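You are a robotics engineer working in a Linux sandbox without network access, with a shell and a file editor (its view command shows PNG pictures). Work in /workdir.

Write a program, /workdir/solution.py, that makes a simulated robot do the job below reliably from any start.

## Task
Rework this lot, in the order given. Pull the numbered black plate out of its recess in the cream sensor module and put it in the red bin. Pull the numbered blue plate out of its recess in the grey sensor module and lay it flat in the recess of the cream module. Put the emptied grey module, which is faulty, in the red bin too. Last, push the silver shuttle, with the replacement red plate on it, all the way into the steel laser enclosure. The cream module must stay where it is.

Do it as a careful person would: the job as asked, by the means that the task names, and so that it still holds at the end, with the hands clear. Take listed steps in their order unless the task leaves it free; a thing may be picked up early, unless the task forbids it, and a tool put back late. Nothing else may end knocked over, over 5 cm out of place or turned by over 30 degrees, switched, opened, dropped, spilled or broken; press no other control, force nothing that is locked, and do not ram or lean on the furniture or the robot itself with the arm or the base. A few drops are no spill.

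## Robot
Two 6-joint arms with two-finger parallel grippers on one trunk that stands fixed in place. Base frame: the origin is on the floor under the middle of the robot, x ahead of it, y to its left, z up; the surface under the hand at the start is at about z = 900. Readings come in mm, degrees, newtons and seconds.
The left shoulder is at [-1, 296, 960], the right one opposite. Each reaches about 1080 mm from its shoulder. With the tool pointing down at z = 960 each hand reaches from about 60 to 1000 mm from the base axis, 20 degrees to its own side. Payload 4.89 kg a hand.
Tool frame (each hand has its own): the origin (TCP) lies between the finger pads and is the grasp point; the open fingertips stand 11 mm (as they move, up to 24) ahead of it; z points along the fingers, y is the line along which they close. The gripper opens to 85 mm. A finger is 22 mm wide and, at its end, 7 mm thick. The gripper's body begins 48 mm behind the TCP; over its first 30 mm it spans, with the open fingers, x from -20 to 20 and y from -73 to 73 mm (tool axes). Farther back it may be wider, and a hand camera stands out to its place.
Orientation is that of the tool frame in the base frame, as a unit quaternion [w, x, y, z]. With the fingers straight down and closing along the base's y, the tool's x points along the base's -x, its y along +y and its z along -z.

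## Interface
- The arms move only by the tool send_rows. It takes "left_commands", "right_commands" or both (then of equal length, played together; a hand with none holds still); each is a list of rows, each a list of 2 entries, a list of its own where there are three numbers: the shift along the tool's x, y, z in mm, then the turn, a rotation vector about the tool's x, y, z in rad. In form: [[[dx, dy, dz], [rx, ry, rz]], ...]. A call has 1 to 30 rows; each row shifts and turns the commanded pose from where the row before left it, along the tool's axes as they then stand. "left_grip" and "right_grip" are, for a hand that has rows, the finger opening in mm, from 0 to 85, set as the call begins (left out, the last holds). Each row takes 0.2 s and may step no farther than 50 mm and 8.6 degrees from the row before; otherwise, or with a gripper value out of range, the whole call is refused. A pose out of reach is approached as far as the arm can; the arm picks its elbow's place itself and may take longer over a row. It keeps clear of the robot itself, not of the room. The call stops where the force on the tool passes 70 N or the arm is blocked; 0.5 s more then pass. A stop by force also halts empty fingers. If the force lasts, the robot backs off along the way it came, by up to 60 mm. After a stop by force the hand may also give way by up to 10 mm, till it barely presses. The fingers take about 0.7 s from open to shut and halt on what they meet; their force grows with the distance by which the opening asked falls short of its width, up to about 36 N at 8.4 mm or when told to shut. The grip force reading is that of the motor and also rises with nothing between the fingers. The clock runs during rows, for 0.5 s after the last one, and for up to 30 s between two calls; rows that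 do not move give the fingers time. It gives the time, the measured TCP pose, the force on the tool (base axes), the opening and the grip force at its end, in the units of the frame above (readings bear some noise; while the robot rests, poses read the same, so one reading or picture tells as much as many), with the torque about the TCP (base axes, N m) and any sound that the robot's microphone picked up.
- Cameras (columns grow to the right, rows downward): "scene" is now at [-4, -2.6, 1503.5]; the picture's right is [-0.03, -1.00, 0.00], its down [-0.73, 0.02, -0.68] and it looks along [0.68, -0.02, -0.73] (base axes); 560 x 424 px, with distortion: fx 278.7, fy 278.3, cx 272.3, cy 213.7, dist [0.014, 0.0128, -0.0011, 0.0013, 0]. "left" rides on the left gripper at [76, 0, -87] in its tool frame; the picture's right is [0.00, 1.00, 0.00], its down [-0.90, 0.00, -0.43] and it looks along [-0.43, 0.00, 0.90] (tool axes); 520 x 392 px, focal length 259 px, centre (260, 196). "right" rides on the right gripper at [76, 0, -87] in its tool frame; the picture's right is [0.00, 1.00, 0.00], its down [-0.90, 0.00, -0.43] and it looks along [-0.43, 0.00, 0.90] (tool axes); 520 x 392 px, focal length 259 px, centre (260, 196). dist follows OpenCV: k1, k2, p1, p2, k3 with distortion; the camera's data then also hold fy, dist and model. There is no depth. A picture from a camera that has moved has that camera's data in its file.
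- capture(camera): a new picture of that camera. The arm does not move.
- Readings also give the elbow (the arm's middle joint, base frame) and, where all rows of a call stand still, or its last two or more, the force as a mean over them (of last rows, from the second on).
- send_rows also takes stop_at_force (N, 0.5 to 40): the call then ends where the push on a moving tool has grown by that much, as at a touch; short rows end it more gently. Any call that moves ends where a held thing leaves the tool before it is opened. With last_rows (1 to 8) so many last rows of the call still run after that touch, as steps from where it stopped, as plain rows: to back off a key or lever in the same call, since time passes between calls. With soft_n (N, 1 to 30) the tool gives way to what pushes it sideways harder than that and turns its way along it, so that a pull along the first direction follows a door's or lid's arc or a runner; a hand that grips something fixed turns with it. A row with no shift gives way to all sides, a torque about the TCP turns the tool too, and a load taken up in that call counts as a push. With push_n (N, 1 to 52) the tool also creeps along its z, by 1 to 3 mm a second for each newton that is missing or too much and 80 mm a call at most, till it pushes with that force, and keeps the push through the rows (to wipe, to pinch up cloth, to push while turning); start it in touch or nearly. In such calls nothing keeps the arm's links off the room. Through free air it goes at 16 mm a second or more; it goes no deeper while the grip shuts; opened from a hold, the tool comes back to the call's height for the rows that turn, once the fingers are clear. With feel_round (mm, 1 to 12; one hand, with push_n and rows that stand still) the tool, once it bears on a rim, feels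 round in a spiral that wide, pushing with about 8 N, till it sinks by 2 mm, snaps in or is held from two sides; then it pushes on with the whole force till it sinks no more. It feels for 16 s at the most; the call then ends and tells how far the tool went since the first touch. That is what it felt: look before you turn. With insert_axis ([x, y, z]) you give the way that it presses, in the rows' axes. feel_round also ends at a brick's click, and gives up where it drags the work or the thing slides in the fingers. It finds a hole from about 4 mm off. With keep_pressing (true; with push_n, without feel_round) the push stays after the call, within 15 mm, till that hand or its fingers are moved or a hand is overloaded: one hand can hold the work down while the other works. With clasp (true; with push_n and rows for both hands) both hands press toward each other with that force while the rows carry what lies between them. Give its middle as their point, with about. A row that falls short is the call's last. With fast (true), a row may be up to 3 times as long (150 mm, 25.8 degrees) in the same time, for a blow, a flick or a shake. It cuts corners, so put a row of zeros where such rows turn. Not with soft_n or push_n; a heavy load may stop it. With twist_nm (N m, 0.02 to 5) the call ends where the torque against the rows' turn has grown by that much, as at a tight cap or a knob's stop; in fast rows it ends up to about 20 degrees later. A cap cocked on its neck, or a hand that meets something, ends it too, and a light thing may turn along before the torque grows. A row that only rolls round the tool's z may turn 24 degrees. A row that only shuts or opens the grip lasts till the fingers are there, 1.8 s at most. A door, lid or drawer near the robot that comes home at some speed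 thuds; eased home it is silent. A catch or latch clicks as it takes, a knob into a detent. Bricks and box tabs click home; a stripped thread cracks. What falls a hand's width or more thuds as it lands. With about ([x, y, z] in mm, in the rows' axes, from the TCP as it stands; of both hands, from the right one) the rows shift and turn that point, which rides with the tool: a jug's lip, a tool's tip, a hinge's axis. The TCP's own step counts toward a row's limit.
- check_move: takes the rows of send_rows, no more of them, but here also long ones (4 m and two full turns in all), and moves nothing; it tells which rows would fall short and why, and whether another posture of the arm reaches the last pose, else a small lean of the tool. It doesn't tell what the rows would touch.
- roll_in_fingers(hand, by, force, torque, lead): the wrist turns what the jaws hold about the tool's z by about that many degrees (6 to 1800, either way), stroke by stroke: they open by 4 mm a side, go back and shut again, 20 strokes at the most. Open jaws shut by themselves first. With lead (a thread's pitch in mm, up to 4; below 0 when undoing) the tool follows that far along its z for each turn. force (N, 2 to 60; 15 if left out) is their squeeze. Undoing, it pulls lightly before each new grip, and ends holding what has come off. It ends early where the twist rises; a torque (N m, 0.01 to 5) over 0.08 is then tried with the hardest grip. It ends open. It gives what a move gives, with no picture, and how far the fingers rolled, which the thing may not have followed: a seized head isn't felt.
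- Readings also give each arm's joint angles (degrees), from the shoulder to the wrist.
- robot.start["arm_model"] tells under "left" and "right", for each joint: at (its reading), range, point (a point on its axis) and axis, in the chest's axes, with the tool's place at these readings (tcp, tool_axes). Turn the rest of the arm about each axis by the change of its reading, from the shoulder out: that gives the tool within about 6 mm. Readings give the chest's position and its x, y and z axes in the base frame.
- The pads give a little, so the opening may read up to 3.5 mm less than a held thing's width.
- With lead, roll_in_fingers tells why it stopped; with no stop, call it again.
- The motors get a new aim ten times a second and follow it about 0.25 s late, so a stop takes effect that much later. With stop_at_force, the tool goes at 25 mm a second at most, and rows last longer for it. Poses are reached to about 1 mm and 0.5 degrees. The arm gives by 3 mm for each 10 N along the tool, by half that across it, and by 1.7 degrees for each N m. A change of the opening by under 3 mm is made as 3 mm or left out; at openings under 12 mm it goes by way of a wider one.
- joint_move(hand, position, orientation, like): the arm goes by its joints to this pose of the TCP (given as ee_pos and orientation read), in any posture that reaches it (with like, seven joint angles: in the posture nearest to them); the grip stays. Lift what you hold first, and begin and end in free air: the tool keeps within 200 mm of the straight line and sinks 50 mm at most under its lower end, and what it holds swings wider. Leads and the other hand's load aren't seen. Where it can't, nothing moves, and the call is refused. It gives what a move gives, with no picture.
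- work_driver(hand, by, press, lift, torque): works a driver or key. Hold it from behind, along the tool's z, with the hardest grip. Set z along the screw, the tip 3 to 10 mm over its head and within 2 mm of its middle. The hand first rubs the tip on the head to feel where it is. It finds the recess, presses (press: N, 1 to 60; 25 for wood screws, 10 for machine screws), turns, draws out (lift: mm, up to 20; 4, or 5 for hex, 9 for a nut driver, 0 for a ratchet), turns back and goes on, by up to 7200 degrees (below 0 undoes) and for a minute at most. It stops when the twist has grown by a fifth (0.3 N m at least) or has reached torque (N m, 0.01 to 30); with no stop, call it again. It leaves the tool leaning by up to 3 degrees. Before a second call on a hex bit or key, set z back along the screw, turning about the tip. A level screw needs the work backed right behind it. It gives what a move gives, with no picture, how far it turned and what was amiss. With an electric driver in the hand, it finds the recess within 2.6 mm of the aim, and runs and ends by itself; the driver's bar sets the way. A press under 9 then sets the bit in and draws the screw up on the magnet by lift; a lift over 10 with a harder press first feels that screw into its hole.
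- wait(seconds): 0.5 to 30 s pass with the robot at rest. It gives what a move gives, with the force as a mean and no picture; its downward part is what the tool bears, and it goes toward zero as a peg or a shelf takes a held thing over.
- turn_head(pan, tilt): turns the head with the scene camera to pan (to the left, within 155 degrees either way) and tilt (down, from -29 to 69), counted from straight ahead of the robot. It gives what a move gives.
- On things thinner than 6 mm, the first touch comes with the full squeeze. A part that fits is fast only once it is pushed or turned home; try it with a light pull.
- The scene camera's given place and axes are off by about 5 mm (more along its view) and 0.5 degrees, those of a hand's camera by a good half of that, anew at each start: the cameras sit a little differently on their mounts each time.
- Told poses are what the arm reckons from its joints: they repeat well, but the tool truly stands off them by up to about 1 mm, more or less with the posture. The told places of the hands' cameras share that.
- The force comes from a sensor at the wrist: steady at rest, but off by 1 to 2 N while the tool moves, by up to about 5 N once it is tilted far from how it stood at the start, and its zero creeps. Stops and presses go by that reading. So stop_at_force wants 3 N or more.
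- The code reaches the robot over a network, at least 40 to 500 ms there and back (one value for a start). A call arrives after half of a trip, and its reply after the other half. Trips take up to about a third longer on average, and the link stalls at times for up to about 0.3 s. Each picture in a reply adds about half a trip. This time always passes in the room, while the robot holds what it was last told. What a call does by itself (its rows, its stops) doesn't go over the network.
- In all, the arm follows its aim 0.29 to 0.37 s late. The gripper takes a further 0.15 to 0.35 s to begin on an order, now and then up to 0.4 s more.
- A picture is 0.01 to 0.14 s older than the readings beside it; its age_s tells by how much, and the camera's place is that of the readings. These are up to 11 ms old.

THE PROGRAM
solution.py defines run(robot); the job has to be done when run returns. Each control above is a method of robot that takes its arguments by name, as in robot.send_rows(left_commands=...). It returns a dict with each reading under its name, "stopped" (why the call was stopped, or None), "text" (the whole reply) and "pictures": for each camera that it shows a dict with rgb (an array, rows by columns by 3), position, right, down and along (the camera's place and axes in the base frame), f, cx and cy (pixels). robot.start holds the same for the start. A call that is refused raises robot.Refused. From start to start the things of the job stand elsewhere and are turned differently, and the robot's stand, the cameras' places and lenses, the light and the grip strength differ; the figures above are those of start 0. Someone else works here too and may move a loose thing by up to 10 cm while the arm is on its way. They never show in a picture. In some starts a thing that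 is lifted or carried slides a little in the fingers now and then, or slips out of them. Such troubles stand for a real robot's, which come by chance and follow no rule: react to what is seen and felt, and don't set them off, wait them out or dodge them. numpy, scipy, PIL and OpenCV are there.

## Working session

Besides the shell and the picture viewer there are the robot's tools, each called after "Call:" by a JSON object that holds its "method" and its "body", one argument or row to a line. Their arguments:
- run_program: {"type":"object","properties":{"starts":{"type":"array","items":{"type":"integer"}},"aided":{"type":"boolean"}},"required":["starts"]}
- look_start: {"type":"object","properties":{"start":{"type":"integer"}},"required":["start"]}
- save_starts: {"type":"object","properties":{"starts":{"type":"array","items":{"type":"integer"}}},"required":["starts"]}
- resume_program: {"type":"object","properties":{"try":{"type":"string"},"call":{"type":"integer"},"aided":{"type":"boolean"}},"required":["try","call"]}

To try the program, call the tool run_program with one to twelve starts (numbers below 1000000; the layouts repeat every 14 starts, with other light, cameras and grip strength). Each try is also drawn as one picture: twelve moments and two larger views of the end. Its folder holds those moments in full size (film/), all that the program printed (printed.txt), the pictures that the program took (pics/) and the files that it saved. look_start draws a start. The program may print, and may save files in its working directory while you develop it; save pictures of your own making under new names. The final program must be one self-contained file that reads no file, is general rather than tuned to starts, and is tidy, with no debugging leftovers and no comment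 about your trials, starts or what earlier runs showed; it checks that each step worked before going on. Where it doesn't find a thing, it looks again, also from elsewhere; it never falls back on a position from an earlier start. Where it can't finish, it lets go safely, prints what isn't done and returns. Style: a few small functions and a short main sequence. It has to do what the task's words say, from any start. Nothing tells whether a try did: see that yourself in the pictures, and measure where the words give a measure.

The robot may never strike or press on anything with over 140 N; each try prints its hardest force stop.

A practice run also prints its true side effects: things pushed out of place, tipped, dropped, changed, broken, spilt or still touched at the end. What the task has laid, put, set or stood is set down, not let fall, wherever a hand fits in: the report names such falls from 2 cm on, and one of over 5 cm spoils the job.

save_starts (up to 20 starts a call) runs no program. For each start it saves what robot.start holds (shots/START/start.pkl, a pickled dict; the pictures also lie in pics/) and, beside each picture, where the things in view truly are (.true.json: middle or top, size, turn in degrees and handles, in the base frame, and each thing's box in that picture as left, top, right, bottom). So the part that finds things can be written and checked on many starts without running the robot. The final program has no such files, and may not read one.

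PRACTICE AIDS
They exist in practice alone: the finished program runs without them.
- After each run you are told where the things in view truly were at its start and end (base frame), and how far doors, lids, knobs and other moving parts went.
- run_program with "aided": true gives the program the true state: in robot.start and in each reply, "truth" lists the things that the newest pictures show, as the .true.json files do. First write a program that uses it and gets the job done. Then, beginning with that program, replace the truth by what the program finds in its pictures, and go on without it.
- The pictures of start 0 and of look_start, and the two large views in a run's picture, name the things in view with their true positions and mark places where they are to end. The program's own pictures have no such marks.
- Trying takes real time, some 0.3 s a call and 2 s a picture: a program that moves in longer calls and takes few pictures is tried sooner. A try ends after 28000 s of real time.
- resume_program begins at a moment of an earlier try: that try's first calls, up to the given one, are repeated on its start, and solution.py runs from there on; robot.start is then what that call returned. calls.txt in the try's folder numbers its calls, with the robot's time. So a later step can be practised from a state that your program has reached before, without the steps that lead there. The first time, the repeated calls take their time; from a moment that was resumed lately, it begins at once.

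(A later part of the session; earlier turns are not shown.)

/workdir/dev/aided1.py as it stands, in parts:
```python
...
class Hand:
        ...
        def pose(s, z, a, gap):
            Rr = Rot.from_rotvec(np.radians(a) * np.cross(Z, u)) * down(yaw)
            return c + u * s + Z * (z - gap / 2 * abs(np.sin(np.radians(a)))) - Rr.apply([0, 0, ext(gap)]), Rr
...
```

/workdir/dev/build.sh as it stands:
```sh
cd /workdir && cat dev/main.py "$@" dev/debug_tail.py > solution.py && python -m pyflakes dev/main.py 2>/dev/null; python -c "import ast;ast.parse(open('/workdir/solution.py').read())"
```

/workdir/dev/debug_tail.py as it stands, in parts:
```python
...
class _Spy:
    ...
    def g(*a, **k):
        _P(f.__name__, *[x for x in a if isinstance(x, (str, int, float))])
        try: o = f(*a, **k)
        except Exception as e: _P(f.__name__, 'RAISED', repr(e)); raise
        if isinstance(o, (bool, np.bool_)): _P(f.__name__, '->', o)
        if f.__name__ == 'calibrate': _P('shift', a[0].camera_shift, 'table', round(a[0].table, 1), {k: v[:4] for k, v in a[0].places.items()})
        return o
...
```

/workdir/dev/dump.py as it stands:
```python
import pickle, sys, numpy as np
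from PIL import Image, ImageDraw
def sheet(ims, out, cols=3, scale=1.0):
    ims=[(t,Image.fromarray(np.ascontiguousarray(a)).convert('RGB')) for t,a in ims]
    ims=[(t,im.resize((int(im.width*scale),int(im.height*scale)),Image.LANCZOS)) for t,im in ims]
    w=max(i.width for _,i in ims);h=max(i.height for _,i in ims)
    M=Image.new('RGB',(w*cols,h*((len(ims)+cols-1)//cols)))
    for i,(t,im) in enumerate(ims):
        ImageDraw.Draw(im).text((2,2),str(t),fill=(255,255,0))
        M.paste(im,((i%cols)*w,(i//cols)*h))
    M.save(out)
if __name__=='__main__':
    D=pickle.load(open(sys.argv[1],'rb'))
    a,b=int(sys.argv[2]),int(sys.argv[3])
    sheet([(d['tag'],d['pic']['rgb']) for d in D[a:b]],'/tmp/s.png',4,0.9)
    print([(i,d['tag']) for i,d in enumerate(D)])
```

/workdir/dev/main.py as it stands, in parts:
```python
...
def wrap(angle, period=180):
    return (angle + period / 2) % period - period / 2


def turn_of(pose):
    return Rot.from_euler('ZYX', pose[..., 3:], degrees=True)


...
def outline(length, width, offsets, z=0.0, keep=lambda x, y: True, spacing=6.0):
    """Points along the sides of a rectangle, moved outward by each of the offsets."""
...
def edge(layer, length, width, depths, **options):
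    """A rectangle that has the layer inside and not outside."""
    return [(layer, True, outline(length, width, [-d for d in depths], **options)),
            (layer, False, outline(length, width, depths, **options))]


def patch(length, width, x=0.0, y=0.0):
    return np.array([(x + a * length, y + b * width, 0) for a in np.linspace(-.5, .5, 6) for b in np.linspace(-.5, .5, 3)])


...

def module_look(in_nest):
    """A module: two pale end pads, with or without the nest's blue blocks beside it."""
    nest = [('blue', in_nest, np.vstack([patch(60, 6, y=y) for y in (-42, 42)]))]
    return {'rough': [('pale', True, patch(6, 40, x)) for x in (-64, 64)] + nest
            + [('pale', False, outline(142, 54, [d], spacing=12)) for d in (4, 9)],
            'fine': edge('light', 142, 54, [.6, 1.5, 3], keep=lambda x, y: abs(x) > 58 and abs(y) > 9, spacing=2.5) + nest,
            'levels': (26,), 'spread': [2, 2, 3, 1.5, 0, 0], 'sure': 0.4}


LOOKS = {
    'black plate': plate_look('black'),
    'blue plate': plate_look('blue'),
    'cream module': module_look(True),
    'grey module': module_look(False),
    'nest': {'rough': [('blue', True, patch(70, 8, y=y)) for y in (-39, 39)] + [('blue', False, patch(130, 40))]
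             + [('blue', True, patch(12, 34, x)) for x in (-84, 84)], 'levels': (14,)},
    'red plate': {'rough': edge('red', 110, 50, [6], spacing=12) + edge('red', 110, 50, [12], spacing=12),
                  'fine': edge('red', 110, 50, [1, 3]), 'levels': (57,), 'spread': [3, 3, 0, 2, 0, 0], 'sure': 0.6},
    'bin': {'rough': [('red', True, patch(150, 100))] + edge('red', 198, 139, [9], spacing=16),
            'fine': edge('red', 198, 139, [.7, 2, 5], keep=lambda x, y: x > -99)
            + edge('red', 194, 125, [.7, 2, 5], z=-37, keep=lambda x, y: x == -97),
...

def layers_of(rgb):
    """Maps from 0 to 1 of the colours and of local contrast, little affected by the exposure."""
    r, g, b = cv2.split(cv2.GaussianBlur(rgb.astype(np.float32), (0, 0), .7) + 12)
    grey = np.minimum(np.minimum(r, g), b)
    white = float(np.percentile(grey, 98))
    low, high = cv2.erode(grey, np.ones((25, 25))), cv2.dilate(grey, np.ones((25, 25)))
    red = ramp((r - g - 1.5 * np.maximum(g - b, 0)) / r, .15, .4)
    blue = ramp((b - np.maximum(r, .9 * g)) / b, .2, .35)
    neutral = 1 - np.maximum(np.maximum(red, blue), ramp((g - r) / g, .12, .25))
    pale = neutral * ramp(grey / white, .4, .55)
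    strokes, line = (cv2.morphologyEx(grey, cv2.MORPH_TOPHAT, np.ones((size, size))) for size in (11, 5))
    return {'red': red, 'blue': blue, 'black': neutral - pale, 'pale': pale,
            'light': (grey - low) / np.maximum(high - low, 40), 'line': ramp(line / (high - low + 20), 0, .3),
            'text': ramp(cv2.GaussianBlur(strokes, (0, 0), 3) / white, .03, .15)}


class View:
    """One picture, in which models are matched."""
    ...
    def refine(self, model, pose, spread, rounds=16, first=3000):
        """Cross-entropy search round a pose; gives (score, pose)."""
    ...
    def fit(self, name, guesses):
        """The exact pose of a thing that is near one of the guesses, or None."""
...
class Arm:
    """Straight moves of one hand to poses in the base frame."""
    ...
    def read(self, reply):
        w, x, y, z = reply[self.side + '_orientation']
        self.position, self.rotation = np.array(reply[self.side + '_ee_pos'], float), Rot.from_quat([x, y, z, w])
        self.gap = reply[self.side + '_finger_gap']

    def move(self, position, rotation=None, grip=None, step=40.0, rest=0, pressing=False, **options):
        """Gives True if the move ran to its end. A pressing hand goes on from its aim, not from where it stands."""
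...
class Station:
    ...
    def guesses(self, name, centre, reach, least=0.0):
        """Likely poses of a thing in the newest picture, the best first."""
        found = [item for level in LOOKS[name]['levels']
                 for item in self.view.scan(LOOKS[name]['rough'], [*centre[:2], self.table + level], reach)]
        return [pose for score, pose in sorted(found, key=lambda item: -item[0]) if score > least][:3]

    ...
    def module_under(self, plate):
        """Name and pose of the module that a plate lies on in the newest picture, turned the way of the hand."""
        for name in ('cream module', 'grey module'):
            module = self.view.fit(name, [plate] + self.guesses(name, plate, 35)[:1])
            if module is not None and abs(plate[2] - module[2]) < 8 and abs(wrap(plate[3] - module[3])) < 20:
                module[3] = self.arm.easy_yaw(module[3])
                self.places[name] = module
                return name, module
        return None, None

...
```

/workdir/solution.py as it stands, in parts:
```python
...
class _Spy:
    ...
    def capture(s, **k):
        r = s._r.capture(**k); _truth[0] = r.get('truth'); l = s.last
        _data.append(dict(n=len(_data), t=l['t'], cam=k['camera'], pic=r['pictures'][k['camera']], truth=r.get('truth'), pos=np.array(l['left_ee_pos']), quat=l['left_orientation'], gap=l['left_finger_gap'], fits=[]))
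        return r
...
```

Call:
{"method": "run_program", "body": {
  "starts": [13,6],
  "aided": true
}}

```text
start 13: the program ran to its end; ended at 353 s after 215 calls; force stops 0; side effects: none; picture: runs/013_start13/film.png
truly, at the start (base frame, mm): marked plate middle [475.0, 251.0, 923.0], turned -90.0 degrees; reject bin middle [641.0, 247.0, 945.0], turned 71.0 degrees; marked plate middle [640.0, 30.0, 925.0], turned -90.0 degrees; recess of the cream module top [475.0, 251.0, 922.0], turned -90.0 degrees; sensor module middle [640.0, 30.0, 913.0], turned -90.0 degrees; marking shuttle middle [661.0, -234.0, 948.0], slid to 150.0 (shut 0.0, open 150.0); sensor module middle [475.0, 251.0, 911.0], turned -90.0 degrees; laser shutter middle [664.0, -331.0, 1098.0], slid to 99.2 (shut 0.0, open 100.0); blank plate middle [660.0, -270.0, 955.0], turned -90.0 degrees; right lid screw of the cream module middle [475.0, 187.0, 928.0], turned to 0.0 degrees (shut 0.0, open 1800.0)
truly, at the end (base frame, mm): marked plate middle [671.0, 249.0, 905.0], turned -108.0 degrees; reject bin middle [670.0, 247.0, 945.0], turned 72.0 degrees; marked plate middle [473.0, 252.0, 923.0], turned -90.0 degrees; recess of the cream module top [474.0, 251.0, 922.0], turned -90.0 degrees; sensor module middle [663.0, 250.0, 920.0], turned -18.0 degrees; marking shuttle middle [661.0, -384.0, 948.0], slid to -0.0 (shut 0.0, open 150.0); sensor module middle [474.0, 251.0, 911.0], turned -90.0 degrees
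truly, parts that move: marking shuttle slides from 0 (shut) to 150 (open) mm: 150 at the start, -0 to 150 on the way, -0 at the end; laser shutter slides from 0 (shut) to 100 (open) mm: 99.2 at the start, 99.2 to 99.2 on the way, 99.2 at the end; right lid screw of the cream module turns from 0 (shut) to 1800 (open) degrees: 0 at the start, 0 to 0 on the way, 0 at the end; left lid screw of the cream module turns from 0 (shut) to 1800 (open) degrees: 0 at the start, 0 to 0 on the way, 0 at the end; left lid screw of the grey module turns from 0 (shut) to 1800 (open) degrees: 0 at the start, 0 to 0 on the way, 0 at the end; right lid screw of the grey module turns from 0 (shut) to 1800 (open) degrees: 0 at the start, 0 to 0 on the way, 0 at the end

start 6: the program ran to its end; ended at 171 s after 99 calls; force stops 0; side effects: marked was dropped, not set down; marked plate was let fall 12 cm into its place; picture: runs/013_start6/film.png
truly, at the start (base frame, mm): marked plate middle [475.0, 201.0, 923.0], turned -90.0 degrees; reject bin middle [807.0, 261.0, 945.0], turned 88.0 degrees; marked plate middle [640.0, -20.0, 925.0], turned -90.0 degrees; recess of the cream module top [475.0, 201.0, 922.0], turned -90.0 degrees; sensor module middle [640.0, -20.0, 913.0], turned -90.0 degrees; marking shuttle middle [661.0, -284.0, 948.0], slid to 150.0 (shut 0.0, open 150.0); sensor module middle [475.0, 201.0, 911.0], turned -90.0 degrees; laser shutter middle [664.0, -381.0, 1098.0], slid to 99.2 (shut 0.0, open 100.0); blank plate middle [660.0, -320.0, 955.0], turned -90.0 degrees
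truly, at the end (base frame, mm): marked plate middle [672.0, 238.0, 901.0], turned -92.0 degrees; reject bin middle [807.0, 261.0, 945.0], turned 88.0 degrees; marked plate middle [640.0, -20.0, 925.0], turned -90.0 degrees; recess of the cream module top [474.0, 201.0, 922.0], turned -90.0 degrees; sensor module middle [640.0, -20.0, 913.0], turned -90.0 degrees; marking shuttle middle [661.0, -284.0, 948.0], slid to 150.0 (shut 0.0, open 150.0); sensor module middle [474.0, 201.0, 911.0], turned -90.0 degrees; right lid screw of the cream module middle [474.0, 137.0, 928.0], turned to 0.0 degrees (shut 0.0, open 1800.0); left lid screw of the cream module middle [474.0, 265.0, 928.0], turned to 0.0 degrees (shut 0.0, open 1800.0); left lid screw of the grey module middle [640.0, 44.0, 930.0], turned to 0.0 degrees (shut 0.0, open 1800.0)
truly, parts that move: marking shuttle slides from 0 (shut) to 150 (open) mm: 150 at the start, 150 to 150 on the way, 150 at the end; laser shutter slides from 0 (shut) to 100 (open) mm: 99.2 at the start, 99.2 to 99.2 on the way, 99.2 at the end; left lid screw of the cream module turns from 0 (shut) to 1800 (open) degrees: 0 at the start, 0 to 0 on the way, 0 at the end; right lid screw of the cream module turns from 0 (shut) to 1800 (open) degrees: 0 at the start, 0 to 0 on the way, 0 at the end; right lid screw of the grey module turns from 0 (shut) to 1800 (open) degrees: 0 at the start, 0 to 0 on the way, 0 at the end; left lid screw of the grey module turns from 0 (shut) to 1800 (open) degrees: 0 at the start, 0 to 0 on the way, 0 at the end
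Stopped: the black plate could not be put in its place. Not done: black plate into the bin; blue plate into the cream module; grey module into the bin; shuttle into the enclosure.
```

```bash
cd /workdir && cut -c1-190 runs/013_start6/log.txt | head -70; echo; cut -c1-190 runs/013_start13/log.txt
```

```text
   3.7 calibrate
  13.1   #2 fit black plate [471.1 202.4 929.6  89.6  -0.2   0.2] score 0.65 0.65 0.13 0.11 err [-3.9  1.4  5.1] yaw -0.4 tilt 0
  20.3   #3 fit black plate [476.8 200.1 927.6  89.7  -0.8  -1.0] score 0.45 err [ 1.8 -0.9  3.1] yaw -0.3 tilt 0
  27.2     stop touch  [474.7 201.1 949.3] gap 19.9 F [-0.6, 0.3, 0.3]
  27.2 shift [-1.0  2.9  5.1] table 900.1 {'nest': array([472.7, 200.2, 914.0,  87.3]), 'blue plate': array([639.7, -26.7, 925.0,  89.4]), 'bin': array([752.4, 248.5, 990.0,  -0.9]), 'red pl
  32.3   #4 fit bin [807.5 260.8 989.3  -2.6   0.0   0.0] score 0.50 0.49 0.46 0.42 err [ 0.5 -0.2 -0.7] yaw -0.6 tilt 0
  35.0   #5 fit bin [796.7 262.1 990.8  -2.7   0.0   0.0] score 0.60 0.60 0.60 0.60 err [-10.3   1.1   0.8] yaw -0.7 tilt 0
  39.6   #6 fit black plate [474.1 201.2 923.7  89.7  -0.4  -0.3] score 0.54 0.54 0.19 0.11 err [-0.9  0.2 -0.8] yaw -0.3 tilt 0
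  39.6 lies_in_bin black plate
  39.6   #6 fit bin None score 0.00 0.00 
  39.6 lies_in_bin -> False
  39.6   #6 fit cream module [473.1 202.2 925.1  89.5   0.0   0.0] score 0.44 0.43 err [-1.9  1.2  0.6] yaw -0.5 tilt 0
  39.6 make_room
  39.6 make_room -> False
  39.6 slide_plate black plate -1.0 7.5
  44.8   #7 fit black plate [474.6 201.1 925.1  89.6   0.2   0.4] score 0.66 0.66 err [-0.4  0.1  0.6] yaw -0.4 tilt 0
  48.0     stop touch  [459.9 200.8 941.2] gap 56.3 F [-1.1, -0.2, -0.5]
  51.8   #8 fit black plate [466.2 202.3 925.0 -90.4  -0.2  -0.2] score 0.63 0.63 err [0.2 0.3 0.5] yaw -0.4 tilt 0
  51.8 slide_plate -> True
  51.8 rock_out -1.0 8
  55.2     stop touch  [464.6 201.9 937.4] gap 56.3 F [-1.2, 0.5, 0.1]
  64.3 rock_out -> True
  64.3 put_in_bin black plate
  68.6     stop stopped in row 10 (left hand): the held thing left the tool; the comma ['heard: thud'] [ 692.2  243.2 1045.6] gap 39.2 F [-0.9, -0.7, -0.6]
  68.6 put_in_bin RAISED Slipped()
  70.4   #9 fit black plate [671.2 238.0 900.8  87.5   0.2   0.3] score 0.52 0.50 0.21 0.19 err [-0.8 -0.0 -1.7] yaw -0.5 tilt 0
  72.5   #10 fit black plate [671.6 237.8 900.7  87.5   0.4   0.6] score 0.46 0.46 0.41 0.12 err [-0.4 -0.2 -1.8] yaw -0.5 tilt 0
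  72.5 lies_in_bin black plate
  72.5   #10 fit bin None score 0.27 0.05 
  72.5 lies_in_bin -> False
  72.5   #10 fit cream module None score 0.00 
  72.5   #10 fit grey module None score 0.29 0.28 
  72.5 pinch_up
  78.5     stop touch  [ 671.3  237.4 1009.1] gap 58.1 F [-0.2, -0.7, 0.4]
  79.8     stop touch  [ 671.3  237.4 1009.0] gap 58.1 F [-0.6, -0.3, 0.1]
  83.5 pinch_up RAISED Slipped()
  86.2   #11 fit black plate [671.4 237.7 900.6 -92.6  -1.3  -0.7] score 0.49 0.49 0.49 0.35 err [-0.6 -0.3 -1.9] yaw -0.6 tilt 0
  86.2 lies_in_bin black plate
  86.2   #11 fit bin None score 0.28 0.07 
  86.2 lies_in_bin -> False
  86.2   #11 fit cream module None score 0.00 
  86.2   #11 fit grey module None score 0.31 0.28 
  86.2 pinch_up
  92.7     stop touch  [ 671.5  237.3 1009.1] gap 58.4 F [-0.2, 0.6, 0.7]
  93.9     stop touch  [ 671.4  237.3 1009.1] gap 58.4 F [-0.2, 0.7, 0.4]
  97.4 pinch_up RAISED Slipped()
 100.1   #12 fit black plate [671.4 237.9 900.9 -92.7   0.2  -3.7] score 0.47 0.47 0.47 0.20 err [-0.6 -0.1 -1.6] yaw -0.7 tilt 0
 100.1 lies_in_bin black plate
 100.1   #12 fit bin None score 0.27 0.07 
 100.1 lies_in_bin -> False
 100.1   #12 fit cream module None score 0.00 
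 100.1   #12 fit grey module None score 0.33 0.28 
 100.1 pinch_up
 105.8     stop touch  [ 671.3  237.5 1009.1] gap 58.1 F [-0.5, 0.7, 0.2]
 106.9     stop touch  [ 671.2  237.6 1008.9] gap 58.1 F [-0.1, 0.5, 0.9]
 110.8 pinch_up RAISED Slipped()
 113.6   #13 fit black plate [671.5 237.8 900.9  87.4   1.0   0.5] score 0.48 0.48 0.47 0.15 err [-0.5 -0.2 -1.6] yaw -0.6 tilt 0
 113.6 lies_in_bin black plate
 113.6   #13 fit bin None score 0.27 0.05 
 113.6 lies_in_bin -> False
 113.6   #13 fit cream module None score 0.00 
 113.6   #13 fit grey module None score 0.33 0.28 
 113.6 pinch_up
 119.6     stop touch  [ 671.5  237.7 1009.0] gap 58.4 F [-0.7, -0.4, 0.7]
 120.8     stop touch  [ 671.4  237.7 1008.9] gap 58.4 F [0.1, 0.0, 0.8]
 124.4 pinch_up RAISED Slipped()
 127.2   #14 fit black plate [671.5 237.7 900.9  87.4   1.2   0.5] score 0.46 0.46 0.44 0.14 err [-0.5 -0.3 -1.6] yaw -0.6 tilt 0
 127.2 lies_in_bin black plate
 127.2   #14 fit bin None score 0.28 0.08 
 127.2 lies_in_bin -> False

   4.2 calibrate
  14.0   #2 fit black plate [474.8 250.4 924.3  90.6  -0.6   0.0] score 0.65 0.65 0.23 0.11 err [-0.2 -0.6 -0.2] yaw 0.6 tilt 0
  21.7   #3 fit black plate [476.0 251.7 924.1  90.5  -0.5   0.1] score 0.69 err [ 1.0  0.7 -0.4] yaw 0.5 tilt 0
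  28.3     stop touch  [475.7 250.8 949.0] gap 20.5 F [0.0, -0.1, 1.3]
  28.3 shift [ 0.7  0.6 -0.0] table 899.8 {'nest': array([471.6, 251.6, 914.0,  90.4]), 'blue plate': array([654.7,  26.6, 904.0,  89.1]), 'bin': array([628.0, 244.6, 990.0, 159.4]), 'red pl
  34.0   #4 fit bin [640.1 247.9 989.0 161.1   0.0   0.0] score 0.73 0.73 0.60 0.60 err [-0.9  0.9 -1.0] yaw 0.1 tilt 0
  36.7   #5 fit bin [640.0 247.5 988.9 161.1   0.0   0.0] score 0.75 0.75 0.59 0.59 err [-1.0  0.5 -1.1] yaw 0.1 tilt 0
  41.0   #6 fit black plate [475.4 250.9 924.4  90.6   0.0  -0.4] score 0.70 0.70 0.22 0.13 err [ 0.4 -0.1 -0.1] yaw 0.6 tilt 0
  41.0 lies_in_bin black plate
  41.0   #6 fit bin None score 0.16 0.09 
  41.0 lies_in_bin -> False
  41.0   #6 fit cream module [475.5 251.5 917.6  90.8   0.0  -0.4] score 0.44 0.42 err [ 0.5  0.5 -6.9] yaw 0.8 tilt 0
  41.0 make_room
  45.1   #7 fit bin [640.2 247.5 989.1 160.9   0.0   0.0] score 0.74 0.74 0.74 0.58 err [-0.8  0.5 -0.9] yaw -0.1 tilt 0
  62.3   #8 fit bin [668.8 248.0 988.9 161.9   0.0   0.0] score 0.74 0.64 0.62 0.58 err [-1.2  1.0 -1.1] yaw -0.1 tilt 0
  64.8   #9 fit bin [669.4 247.9 989.3 161.9   0.0   0.0] score 0.74 0.74 0.72 0.59 err [-0.6  0.9 -0.7] yaw -0.1 tilt 0
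  64.8 make_room -> True
  68.8   #10 fit black plate [475.3 250.9 924.2  90.5   0.7  -0.1] score 0.64 0.64 0.19 0.15 err [ 0.3 -0.1 -0.3] yaw 0.5 tilt 0
  68.8 lies_in_bin black plate
  68.8   #10 fit bin None score 0.10 0.08 
  68.8 lies_in_bin -> False
  68.8   #10 fit cream module [474.2 251.7 924.0  90.2   0.7  -0.1] score 0.44 0.43 err [-0.8  0.7 -0.5] yaw 0.2 tilt 0
  68.8 make_room
  68.8 make_room -> False
  68.8 slide_plate black plate -1.0 7.5
  73.9   #11 fit black plate [475.4 251.5 925.4  90.3   0.5  -0.0] score 0.72 0.72 err [0.4 0.5 0.9] yaw 0.3 tilt 0
  77.4     stop touch  [461.1 251.0 941.1] gap 56.5 F [0.7, -0.1, 1.9]
  81.2   #12 fit black plate [465.6 251.5 925.2 -89.7  -0.3   0.1] score 0.71 0.45 err [0.6 0.5 0.7] yaw 0.3 tilt 0
  81.2 slide_plate -> True
  81.2 rock_out -1.0 8
  84.6     stop touch  [465.2 251.8 937.2] gap 56.5 F [0.0, 0.3, 1.3]
  94.2 rock_out -> True
  94.2 put_in_bin black plate
  98.7   #13 fit bin [671.2 248.6 990.5 162.2   0.0   0.0] score 0.57 0.57 0.42 0.18 err [1.2 1.6 0.5] yaw 0.2 tilt 0
  98.7   #13 fit black plate [ 670.3  248.7 1033.1 -107.3   -0.5   -1.7] score 0.69 0.69 0.69 err [1.3 0.7 0.6] yaw 0.7 tilt 2
 109.3     stop touch  [671.1 249.0 925.4] gap 50.0 F [0.2, 0.4, 0.8]
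 114.5   #14 fit black plate [671.3 248.3 904.9  72.5   1.0  -0.2] score 0.53 0.53 0.53 0.26 err [ 0.3 -0.7 -1.6] yaw 0.5 tilt 0
 114.5 lies_in_bin black plate
 114.5   #14 fit bin [671.0 248.7 990.6 162.0   0.0   0.0] score 0.61 0.07 err [1.0 1.7 0.6] yaw -0.0 tilt 0
 114.5 lies_in_bin -> True
 117.9   #15 fit blue plate [640.6  30.0 926.8  90.5  -0.3  -2.8] score 0.66 0.45 0.23 0.22 err [0.6 0.0 0.3] yaw 0.5 tilt 0
 120.3   #16 fit blue plate [640.5  30.0 926.1  90.5   1.0  -0.2] score 0.64 0.64 0.42 0.18 err [ 0.5 -0.0 -0.4] yaw 0.5 tilt 0
 120.3 lies_in_recess blue plate
 120.3   #16 fit cream module None score 0.18 0.17 
 120.3   #16 fit grey module [640.7  31.1 928.6  90.5   0.0   0.0] score 0.74 0.74 err [0.7 1.1 2.1] yaw 0.5 tilt 0
 120.3 lies_in_recess -> False
 120.3   #16 fit cream module None score 0.18 0.14 
 120.3   #16 fit grey module [640.7  31.1 928.6  90.5   0.0   0.0] score 0.74 0.74 err [0.7 1.1 2.1] yaw 0.5 tilt 0
 120.3 make_room
 120.3 make_room -> False
 120.3 slide_plate blue plate -1.0 7.5
 125.5   #17 fit blue plate [640.8  30.3 927.2  90.3   0.4   0.2] score 0.72 0.72 err [0.8 0.3 0.7] yaw 0.3 tilt 0
 128.9     stop touch  [627.4  29.8 943.1] gap 56.5 F [-0.2, 0.2, 1.7]
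 132.7   #18 fit blue plate [633.4  30.8 927.3  90.2   0.4  -0.1] score 0.62 0.62 err [ 0.4 -0.2  0.8] yaw 0.2 tilt 0
 132.7 slide_plate -> True
 132.7 rock_out -1.0 11
 136.4     stop touch  [630.5  31.0 937.3] gap 56.5 F [0.1, 0.4, 2.1]
 146.1 rock_out -> True
 146.1 lay_in_recess blue plate
 153.5   #19 fit blue plate [475.1 251.3 950.7 -89.1  -0.1  -2.9] score 0.76 0.76 0.76 err [1.1 0.3 0.2] yaw -0.1 tilt 3
 157.2     stop touch  [473.8 251.1 943.2] gap 49.5 F [0.1, -0.1, 1.1]
 163.2   #20 fit blue plate [474.5 251.3 924.2 -89.4   0.3   0.5] score 0.60 0.60 0.15 0.12 err [ 0.5  0.3 -0.3] yaw 0.6 tilt 0
 163.2 lies_in_recess blue plate
 163.2   #20 fit cream module [475.5 252.0 917.1 -89.2   0.3   0.5] score 0.44 0.44 err [ 1.5  1.0 -7.4] yaw 0.8 tilt 0
 163.2 slide_plate blue plate -1.0 0
 168.0   #21 fit blue plate [474.7 251.4 925.1 -89.6  -0.5  -0.1] score 0.71 0.71 err [0.7 0.4 0.6] yaw 0.4 tilt 0
 168.0 slide_plate -> True
 171.4   #22 fit blue plate [474.7 251.4 924.2 -89.3  -0.5  -0.1] score 0.62 0.61 0.13 0.11 err [ 0.7  0.4 -0.3] yaw 0.7 tilt 0
 171.4   #22 fit cream module [475.8 252.0 917.2 -89.5  -0.5  -0.1] score 0.44 0.43 err [ 1.8  1.0 -7.3] yaw 0.5 tilt 0
 171.4 slide_plate blue plate -1.0 0
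 176.1   #23 fit blue plate [474.4 251.2 925.1 -89.5  -0.5   0.0] score 0.71 0.71 err [0.4 0.2 0.6] yaw 0.5 tilt 0
 176.1 slide_plate -> True
 179.6   #24 fit blue plate [474.4 251.0 924.3  90.7   0.4   0.2] score 0.62 0.62 0.23 0.12 err [ 0.4  0.0 -0.2] yaw 0.7 tilt 0
 179.6   #24 fit cream module [475.5 251.7 917.3  90.5   0.4   0.2] score 0.46 0.44 err [ 1.5  0.7 -7.2] yaw 0.5 tilt 0
 179.6 slide_plate blue plate -1.0 0
 184.1   #25 fit blue plate [474.7 251.4 925.2  90.4   0.5   0.2] score 0.72 0.72 err [0.7 0.4 0.7] yaw 0.4 tilt 0
 184.1 slide_plate -> True
 188.2   #26 fit blue plate [474.5 251.2 924.3  90.6   0.1  -0.1] score 0.56 0.56 0.20 0.12 err [ 0.5  0.2 -0.2] yaw 0.6 tilt 0
 188.2 lies_in_recess -> False
 188.2   #26 fit cream module [475.5 251.8 917.6  90.4   0.1  -0.1] score 0.44 0.43 err [ 1.5  0.8 -6.9] yaw 0.4 tilt 0
 188.2 make_room
 188.2 make_room -> False
 188.2 slide_plate blue plate -1.0 7.5
 193.0   #27 fit blue plate [474.6 251.3 925.3  90.4   0.4   0.2] score 0.71 0.71 err [0.6 0.3 0.8] yaw 0.4 tilt 0
 196.5     stop touch  [461.4 251.7 941.2] gap 56.5 F [0.8, 0.5, 2.1]
 200.3   #28 fit blue plate [467.2 251.1 925.3 -89.5  -0.4  -0.0] score 0.63 0.63 err [1.2 0.1 0.8] yaw 0.5 tilt 0
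 200.3 slide_plate -> True
 200.3 rock_out -1.0 8
 203.1     stop touch  [466.6 251.4 936.9] gap 56.5 F [-0.1, 0.6, 1.7]
 203.1 rock_out -> False
 207.0   #29 fit blue plate [466.9 250.3 924.0  90.7   0.2   0.0] score 0.68 0.68 0.45 0.17 err [ 0.9 -0.7 -0.5] yaw 0.7 tilt 0
 207.0 lies_in_recess blue plate
 207.0   #29 fit cream module [474.1 251.9 924.8  90.1   0.0   0.0] score 0.43 0.42 err [0.1 0.9 0.3] yaw 0.1 tilt 0
 207.0 slide_plate blue plate -1.0 0
 211.7   #30 fit blue plate [467.2 251.0 925.4  90.6   0.4   0.1] score 0.73 0.73 err [1.2 0.0 0.9] yaw 0.6 tilt 0
 215.2     stop touch  [453.1 250.5 941.4] gap 56.5 F [0.3, 0.6, 1.5]
 219.0   #31 fit blue plate [473.3 252.5 925.3  90.6   0.5  -0.2] score 0.65 0.65 err [0.3 0.5 0.8] yaw 0.6 tilt 0
 219.0 slide_plate -> True
 223.0   #32 fit blue plate [473.3 252.5 924.6  90.8   1.0   0.0] score 0.59 0.59 0.16 0.12 err [0.3 0.5 0.1] yaw 0.8 tilt 0
 223.0   #32 fit cream module [476.3 251.9 924.3  90.6   1.0   0.0] score 0.47 0.46 err [ 2.3  0.9 -0.2] yaw 0.6 tilt 0
 223.0 slide_plate blue plate -1.0 0
 227.6   #33 fit blue plate [473.3 252.8 925.2  90.7   0.5  -0.0] score 0.72 0.72 err [0.3 0.8 0.7] yaw 0.7 tilt 0
 230.8     stop touch  [460.2 252.6 941.0] gap 56.5 F [-0.1, 0.2, 2.2]
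 234.5   #34 fit blue plate [475.2 252.0 925.2 -89.2  -0.5  -0.0] score 0.64 0.64 err [1.2 0.0 0.7] yaw -0.2 tilt 0
 234.5 slide_plate -> True
 238.6   #35 fit blue plate [475.1 251.5 924.3  90.9   0.1  -0.2] score 0.60 0.60 0.29 0.20 err [ 1.1 -0.5 -0.2] yaw -0.1 tilt 0
 238.6   #35 fit cream module [475.9 251.8 916.8  90.4   0.1  -0.2] score 0.43 0.43 err [ 0.9  0.8 -7.7] yaw 0.4 tilt 0
 238.6 slide_plate blue plate -1.0 0
 243.4   #36 fit blue plate [474.9 252.0 925.3  90.8   0.4   0.3] score 0.72 0.72 err [0.9 0.0 0.8] yaw -0.2 tilt 0
 243.4 slide_plate -> True
 246.8   #37 fit blue plate [474.9 251.8 924.1  91.0   0.3  -0.3] score 0.63 0.63 0.17 0.14 err [ 0.9 -0.2 -0.4] yaw -0.0 tilt 0
 246.8 lies_in_recess -> False
 246.8   #37 fit cream module [474.4 251.9 924.3  90.3   0.3  -0.3] score 0.44 0.44 err [-0.6  0.9 -0.2] yaw 0.3 tilt 0
 246.8 make_room
 246.8 make_room -> False
 246.8 slide_plate blue plate -1.0 7.5
 251.5   #38 fit blue plate [475.1 252.1 925.4  90.8   0.5  -0.0] score 0.70 0.70 err [1.1 0.1 0.9] yaw -0.2 tilt 0
 254.8     stop touch  [461.7 251.8 941.2] gap 56.5 F [0.2, 0.4, 1.5]
 258.6   #39 fit blue plate [466.2 252.0 925.5  90.9   0.4   0.2] score 0.61 0.61 err [ 1.2 -0.0  1.0] yaw -0.1 tilt 0
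 258.6 slide_plate -> True
 258.6 rock_out -1.0 8
 262.0     stop touch  [465.5 252.1 937.4] gap 56.5 F [0.1, 0.5, 2.1]
 271.9 rock_out -> True
 271.9 lay_in_recess blue plate
 277.1   #40 fit blue plate [474.9 251.7 948.9 -89.1  -0.5  -2.1] score 0.75 0.75 0.75 err [ 0.9 -0.3  0.4] yaw 0.9 tilt 2
 280.8     stop touch  [473.5 252.2 943.3] gap 50.0 F [0.2, 0.4, 0.7]
 286.0   #41 fit blue plate [474.3 251.7 924.2  90.3   0.9  -0.0] score 0.61 0.61 0.42 0.26 err [ 1.3 -0.3 -0.3] yaw 0.3 tilt 0
 286.0 lies_in_recess blue plate
 286.0   #41 fit cream module [474.6 251.9 924.3  90.3   0.9  -0.0] score 0.46 0.44 err [ 0.6  0.9 -0.2] yaw 0.3 tilt 0
 286.0 lies_in_recess -> True
 289.1   #42 fit grey module [641.4  30.8 928.3  91.0   0.0   0.0] score 0.75 0.75 0.38 0.35 err [0.4 0.8 1.8] yaw 1.0 tilt 0
 289.1 lies_in_bin grey module
 289.1   #42 fit bin None score 0.00 0.00 
 289.1 lies_in_bin -> False
 289.1 take_module grey module
 289.1 make_room
 289.1 make_room -> False
 293.6   #43 fit grey module [641.6  31.3 928.3  90.9   0.0   0.0] score 0.79 err [0.6 1.3 1.8] yaw 0.9 tilt 0
 297.8 take_module -> True
 297.8 put_in_bin grey module
 302.6   #44 fit bin [662.2 250.0 989.5 342.0   0.0   0.0] score 0.51 0.51 0.39 0.09 err [-7.8  3.0 -0.5] yaw -0.0 tilt 0
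 302.6   #44 fit grey module [ 671.5  249.0 1039.3  -17.7    0.0    0.0] score 0.63 0.63 0.56 err [-0.5  0.0  0.8] yaw 0.3 tilt 0
 311.7     stop touch  [662.0 249.9 939.8] gap 54.0 F [0.1, 0.8, 0.6]
 317.6   #45 fit grey module [664.0 249.9 934.4 162.4   0.0   0.0] score 0.67 0.67 0.37 0.37 err [ 1.0 -0.1  0.9] yaw 0.4 tilt 0
 317.6 lies_in_bin grey module
 317.6   #45 fit bin [669.6 247.9 989.2 522.0   0.0   0.0] score 0.72 0.59 err [-0.4  0.9 -0.8] yaw -0.0 tilt 0
 317.6 lies_in_bin -> True
 317.6 push_shuttle
 321.2   #46 fit red plate [ 661.3 -270.8  957.0  270.9    0.0    0.0] score 0.74 0.73 err [ 1.3 -0.8  0.0] yaw 0.9 tilt 0
 345.0     stop touch ['heard: click'] [ 661.5 -217.7  995.2] gap 0.0 F [-0.2, 3.0, 0.7]
 349.8 withdraw
```

```bash
cd /workdir && cat > dev/ov.py <<'E'
import pickle,sys,importlib,numpy as np,cv2
sys.path.insert(0,'dev')
import main as M
from dump import sheet
def load(run): return pickle.load(open(f'runs/{run}/data.pkl','rb'))
def view(d):
    v=M.View(d['pic']); v.origin=d.get('origin',v.origin); return v
def overlay(d,name,pose,layer=None,k=3,crop=None,kind='fine'):
    v=view(d)
    im=d['pic']['rgb'] if layer is None else cv2.cvtColor((v.layers[layer]*255).astype(np.uint8),cv2.COLOR_GRAY2RGB)
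    im=cv2.resize(im,None,fx=k,fy=k,interpolation=cv2.INTER_CUBIC);allp=[]
    if pose is not None:
      for l,w,p in M.LOOKS[name][kind]:
        q=(pose[:3]+M.turn_of(pose).apply(p)-v.origin)@v.matrix.T;q=(q[:,:2]/q[:,2:]+.5)*k-.5;allp.append(q)
        for a in q: cv2.circle(im,tuple(np.round(a).astype(int)),1,(255,255,0) if w else (255,0,255),-1)
    if crop: x0,y0,x1,y1=crop;im=im[y0*k:y1*k,x0*k:x1*k]
    return im
def fitted(d,name): return [f[2] for f in d['fits'] if f[0]==name][-1]
E
python - <<'E'
import sys;sys.path.insert(0,'/workdir/dev')
from ov import *
A=load('013_start13');B=load('013_start6')
ims=[]
for d in (A[20],B[6]):
    for l in (None,'light'): ims.append((l,overlay(d,'cream module',fitted(d,'cream module'),l,3,(190,40,330,270))))
sheet(ims,'/tmp/s.png',4,1)
ims=[]
for d in (A[44],B[5]):
    for l in (None,'red'): ims.append((l,overlay(d,'bin',fitted(d,'bin'),l,2)))
sheet(ims,'/tmp/s2.png',2,.75)
E
```

```text
(no output)
```

View /tmp/s.png

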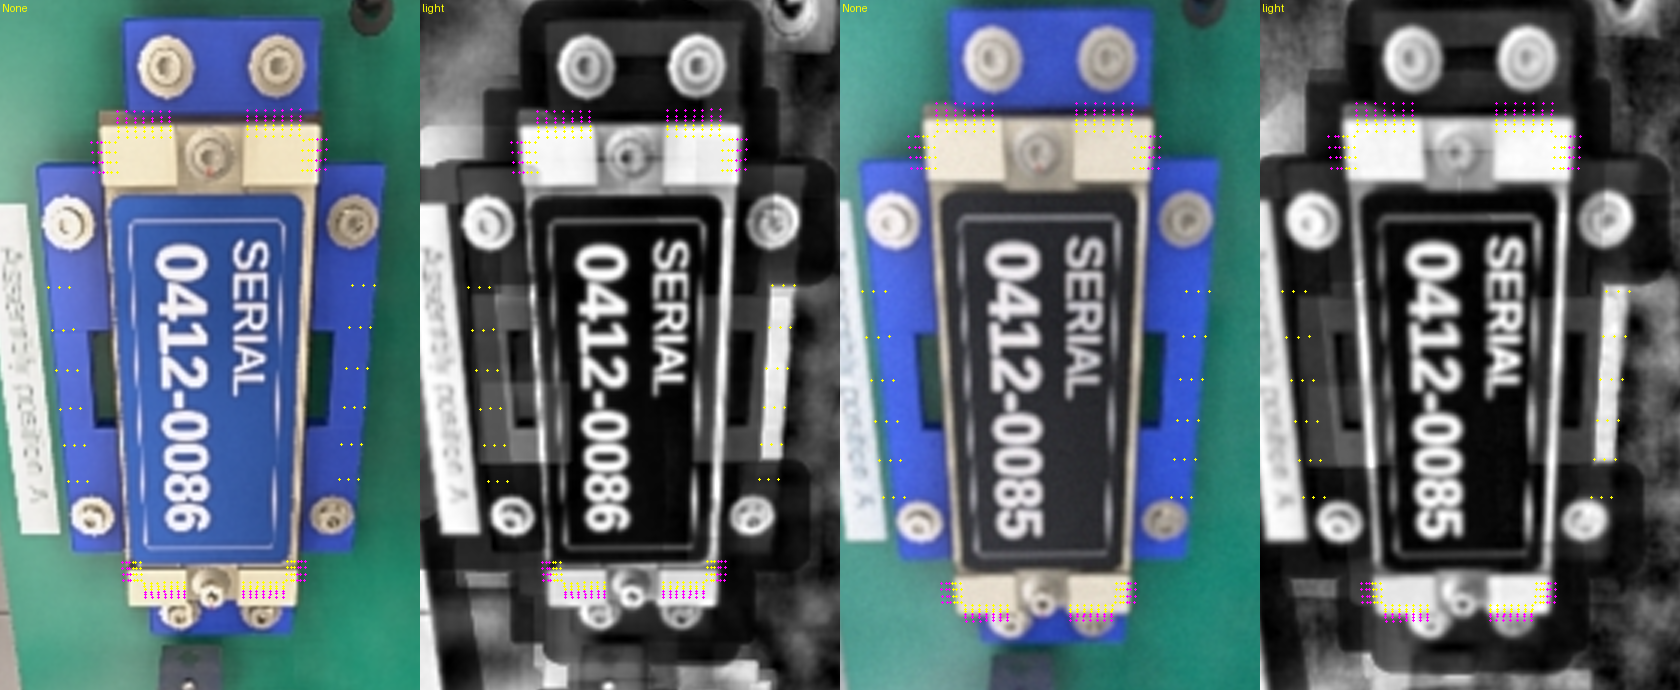

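View /tmp/s2.png

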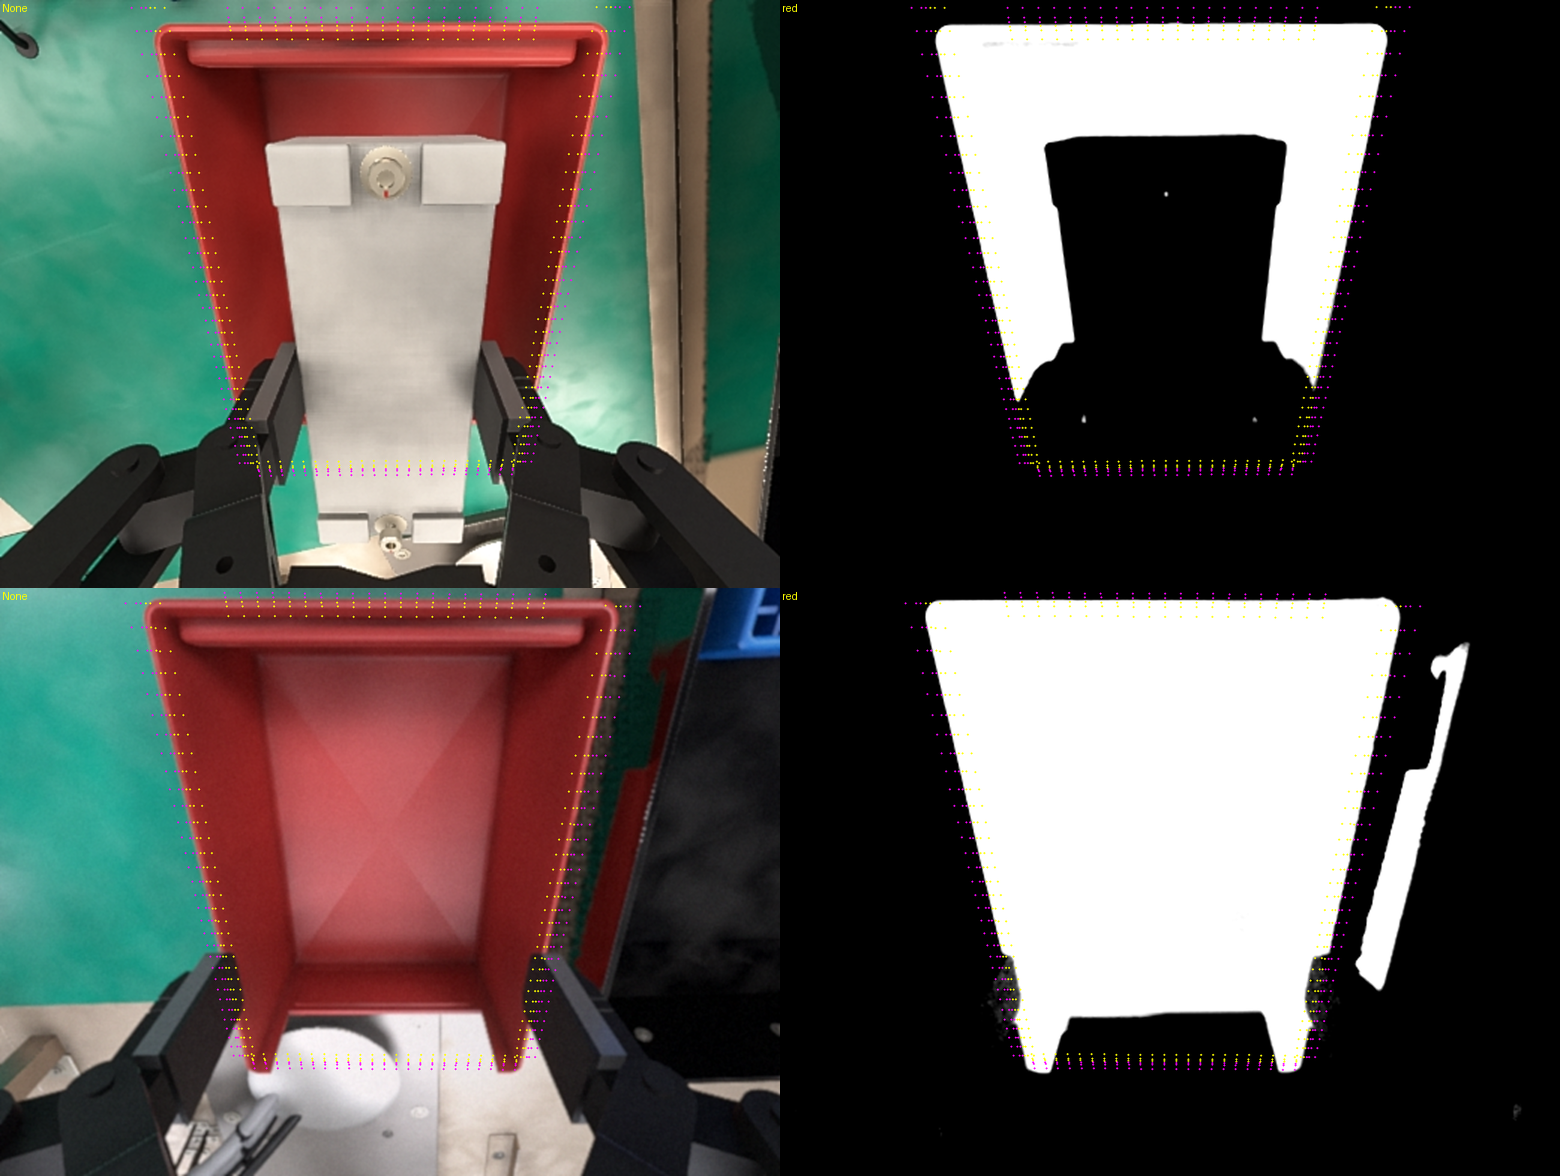

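```bash
cd /workdir && python - <<'E'
s=open('dev/main.py').read()
s=s.replace('''def patch(length, width, x=0.0, y=0.0):
    return np.array([(x + a * length, y + b * width, 0) for''','''def patch(length, width, x=0.0, y=0.0, z=0.0):
    return np.array([(x + a * length, y + b * width, z) for''')
a=s.index('def module_look');b=s.index('LOOKS = {')
s=s[:a]+'''def module_look(in_nest):
    """A module: two pale end pads, with or without the nest's blue blocks beside it."""
    nest = [('blue', in_nest, np.vstack([patch(50, 0, y=y, z=-12) for y in (-40, 40)]))]
    return {'rough': [('pale', True, patch(6, 40, x)) for x in (-64, 64)] + nest
            + [('pale', False, outline(142, 54, [d], spacing=12)) for d in (4, 9)],
            'fine': edge('light', 142, 54, [.6, 1.5, 3], keep=lambda x, y: abs(x) > 58 and abs(y) > 9, spacing=2.5) + nest,
            'levels': (24.5,) if in_nest else (26.5,), 'spread': [2, 2, 0 if in_nest else 3, 1.5, 0, 0], 'sure': 0.45}


def bin_look():
    """The bin from above: its rim, which is lower at the front, between two posts."""
    pieces = [edge('red', 198, 139, [.7, 2, 5], keep=lambda x, y: x > -99),
              edge('red', 198, 139, [.7, 2, 5], keep=lambda x, y: x == -99 and abs(y) > 61, spacing=1),
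              edge('red', 194, 125, [.7, 2, 5], z=-37, keep=lambda x, y: x == -97)]
    return {'rough': [('red', True, patch(150, 100))] + edge('red', 198, 139, [9], spacing=16),
            'fine': [('red', inside, np.vstack([piece[not inside][2] for piece in pieces])) for inside in (True, False)],
            'levels': (90,), 'spread': [4, 4, 2, 2, 0, 0], 'sure': 0.35}


'''+s[b:]
a=s.index("    'bin': {'rough'");b=s.index("}\n\n\ndef layers_of")
s=s[:a]+"    'bin': bin_look(),\n"+s[b:]
s=s.replace("""            module = self.view.fit(name, [plate] + self.guesses(name, plate, 35)[:1])""","""            level = np.array([*plate[:2], self.table + LOOKS[name]['levels'][0], plate[3], 0, 0])
            module = self.view.fit(name, [level] + self.guesses(name, plate, 35)[:1])""")
open('dev/main.py','w').write(s)
E
cat > dev/refit.py <<'E'
import sys;sys.path.insert(0,'/workdir/dev')
from ov import *
np.set_printoptions(precision=1,suppress=True,floatmode='fixed')
TN = {'black plate': ('marked plate', 1.5), 'blue plate': ('marked plate', 1.5), 'cream module': ('sensor module', 13.5), 'grey module': ('sensor module', 13.5), 'bin': ('reject bin', 45), 'red plate': ('blank plate', 2)}
name=sys.argv[1]
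for run in sys.argv[2:]:
  for d in load(run):
    for n,gs,p0 in d['fits'][::-1]:
        if n!=name or (p0 is None and name!='bin'): continue
        v=view(d);L=M.LOOKS[name]
        if name=='cream module': gs=[np.array([*g[:2],924.5,g[3],0,0]) for g in gs]
        fs=sorted([v.refine(L['fine'],g+[0,0,0,f,0,0],L['spread']) for g in gs for f in ((0,180) if name=='bin' else (0,))],key=lambda a:-a[0])
        sc,p=fs[0];ts=[t for t in d['truth'] or [] if t['name']==TN[name][0]]
        if not ts: print(run,d['n'],'no truth',round(sc,2));break
        t=min(ts,key=lambda t:np.linalg.norm(p[:3]-t['centre']))
        other=[s for s,q in fs if abs(M.wrap(q[3]-p[3],360))>90]
        print(run[4:],d['n'],f'{sc:.2f}',f'flip {other[0]:.2f}' if other else '',p[:3]-t['centre']-M.UP*TN[name][1],'yaw',round(M.wrap(p[3]-t['yaw']-90*(name=='bin'),360 if name=='bin' else 180),1));break
E
python dev/refit.py 'cream module' 013_start13 013_start6 | head -14; python dev/refit.py bin 013_start13 013_start6 | head -18; sed -n 25,40p runs/013_start6/calls.txt | cut -c1-150
```

```text
start13 6 0.56  [0.6 0.5 0.0] yaw 0.6
start13 10 0.57  [0.4 0.7 0.0] yaw 0.4
start13 20 0.59 flip 0.59 [1.5 1.1 0.0] yaw 0.5
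start13 22 0.57 flip 0.57 [1.7 1.0 0.0] yaw 0.6
start13 24 0.59  [1.3 0.8 0.0] yaw 0.4
start13 26 0.58  [1.5 0.8 0.0] yaw 0.5
start13 29 0.58  [1.4 0.7 0.0] yaw 0.5
start13 32 0.58  [1.6 0.8 0.0] yaw 0.5
start13 35 0.58  [0.7 0.8 0.0] yaw 0.3
start13 37 0.59  [0.6 0.9 0.0] yaw 0.5
start13 41 0.57  [1.4 0.9 0.0] yaw 0.3
start6 6 0.56  [-0.9  1.1  0.0] yaw -0.4
start13 4 0.83 flip 0.64 [-0.8  0.9 -0.5] yaw 0.0
start13 5 0.81 flip 0.61 [-1.0  0.5 -0.9] yaw 0.0
start13 6 0.39 flip 0.37 [-18.5  -0.4 -13.4] yaw 0.2
start13 7 0.82 flip 0.61 [-0.6  0.4 -0.4] yaw 0.0
start13 8 0.82 flip 0.71 [-0.9  0.9 -0.7] yaw -0.0
start13 9 0.82 flip 0.61 [-0.5  0.9 -0.2] yaw -0.1
start13 10 0.32 flip 0.30 [-8.0  1.8 -6.5] yaw 179.6
start13 13 0.70 flip 0.52 [1.3 1.7 0.6] yaw 0.1
start13 14 0.74 flip 0.53 [1.0 1.7 0.6] yaw -0.1
start13 42 0.00 flip 0.00 [33.5 -1.8 -2.0] yaw 4.0
start13 44 0.57 flip 0.55 [-0.2  0.5 -0.5] yaw -0.1
start13 45 0.83 flip 0.61 [-0.3  0.9 -0.5] yaw -0.0
start6 4 0.73 flip 0.64 [-4.3  0.4  0.7] yaw -0.8
start6 5 0.80 flip 0.62 [-1.8  0.8  0.6] yaw -0.6
start6 6 0.00 flip 0.00 [-58.4  -6.0  -5.2] yaw 166.6
start6 10 0.47 flip 0.42 [1.3 0.6 0.0] yaw 179.3
start6 11 0.48 flip 0.42 [ 0.5  0.1 -0.9] yaw 178.9
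start6 12 0.47 flip 0.42 [ 0.5 -0.0 -0.9] yaw 178.7
25 48.9 s send_rows
26 50.6 s send_rows
27 51.8 s send_rows
28 51.9 s capture
29 53.3 s send_rows
30 55.2 s send_rows
31 57.2 s send_rows
32 58.1 s send_rows
33 59.5 s send_rows
34 61.0 s send_rows
35 63.0 s send_rows
36 64.3 s send_rows
37 66.1 s send_rows
38 68.6 s send_rows
39 70.4 s send_rows
40 70.5 s capture
```

```bash
cd /workdir && cat > dev/x_drop.py <<'E'

def run(robot):
    np.set_printoptions(precision=1, suppress=True, floatmode='fixed')
    arm = Arm(robot, 'left'); out = []
    def note():
        T = robot.capture(camera='left')['truth']
        t = min([t for t in T if t['name'] == 'marked plate'], key=lambda t: np.linalg.norm(arm.position - t['centre']))
        out.append(f"{arm.position} in hand {arm.rotation.inv().apply(t['centre'] - arm.position)} tilt {t['tilt']} gap {arm.gap}")
    note()
    for z in (1000, 1045):
        arm.move([*arm.position[:2], z], step=20); note()
    p0 = arm.position.copy()
    for k in range(1, 7):
        arm.move(p0 + (np.array([797, 262, 1045]) - p0) * k / 6, step=25); note()
        if arm.gap < 47: break
    print('\n'.join(out))
E
cat dev/main.py dev/x_drop.py > solution.py
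```

```text
(no output)
```

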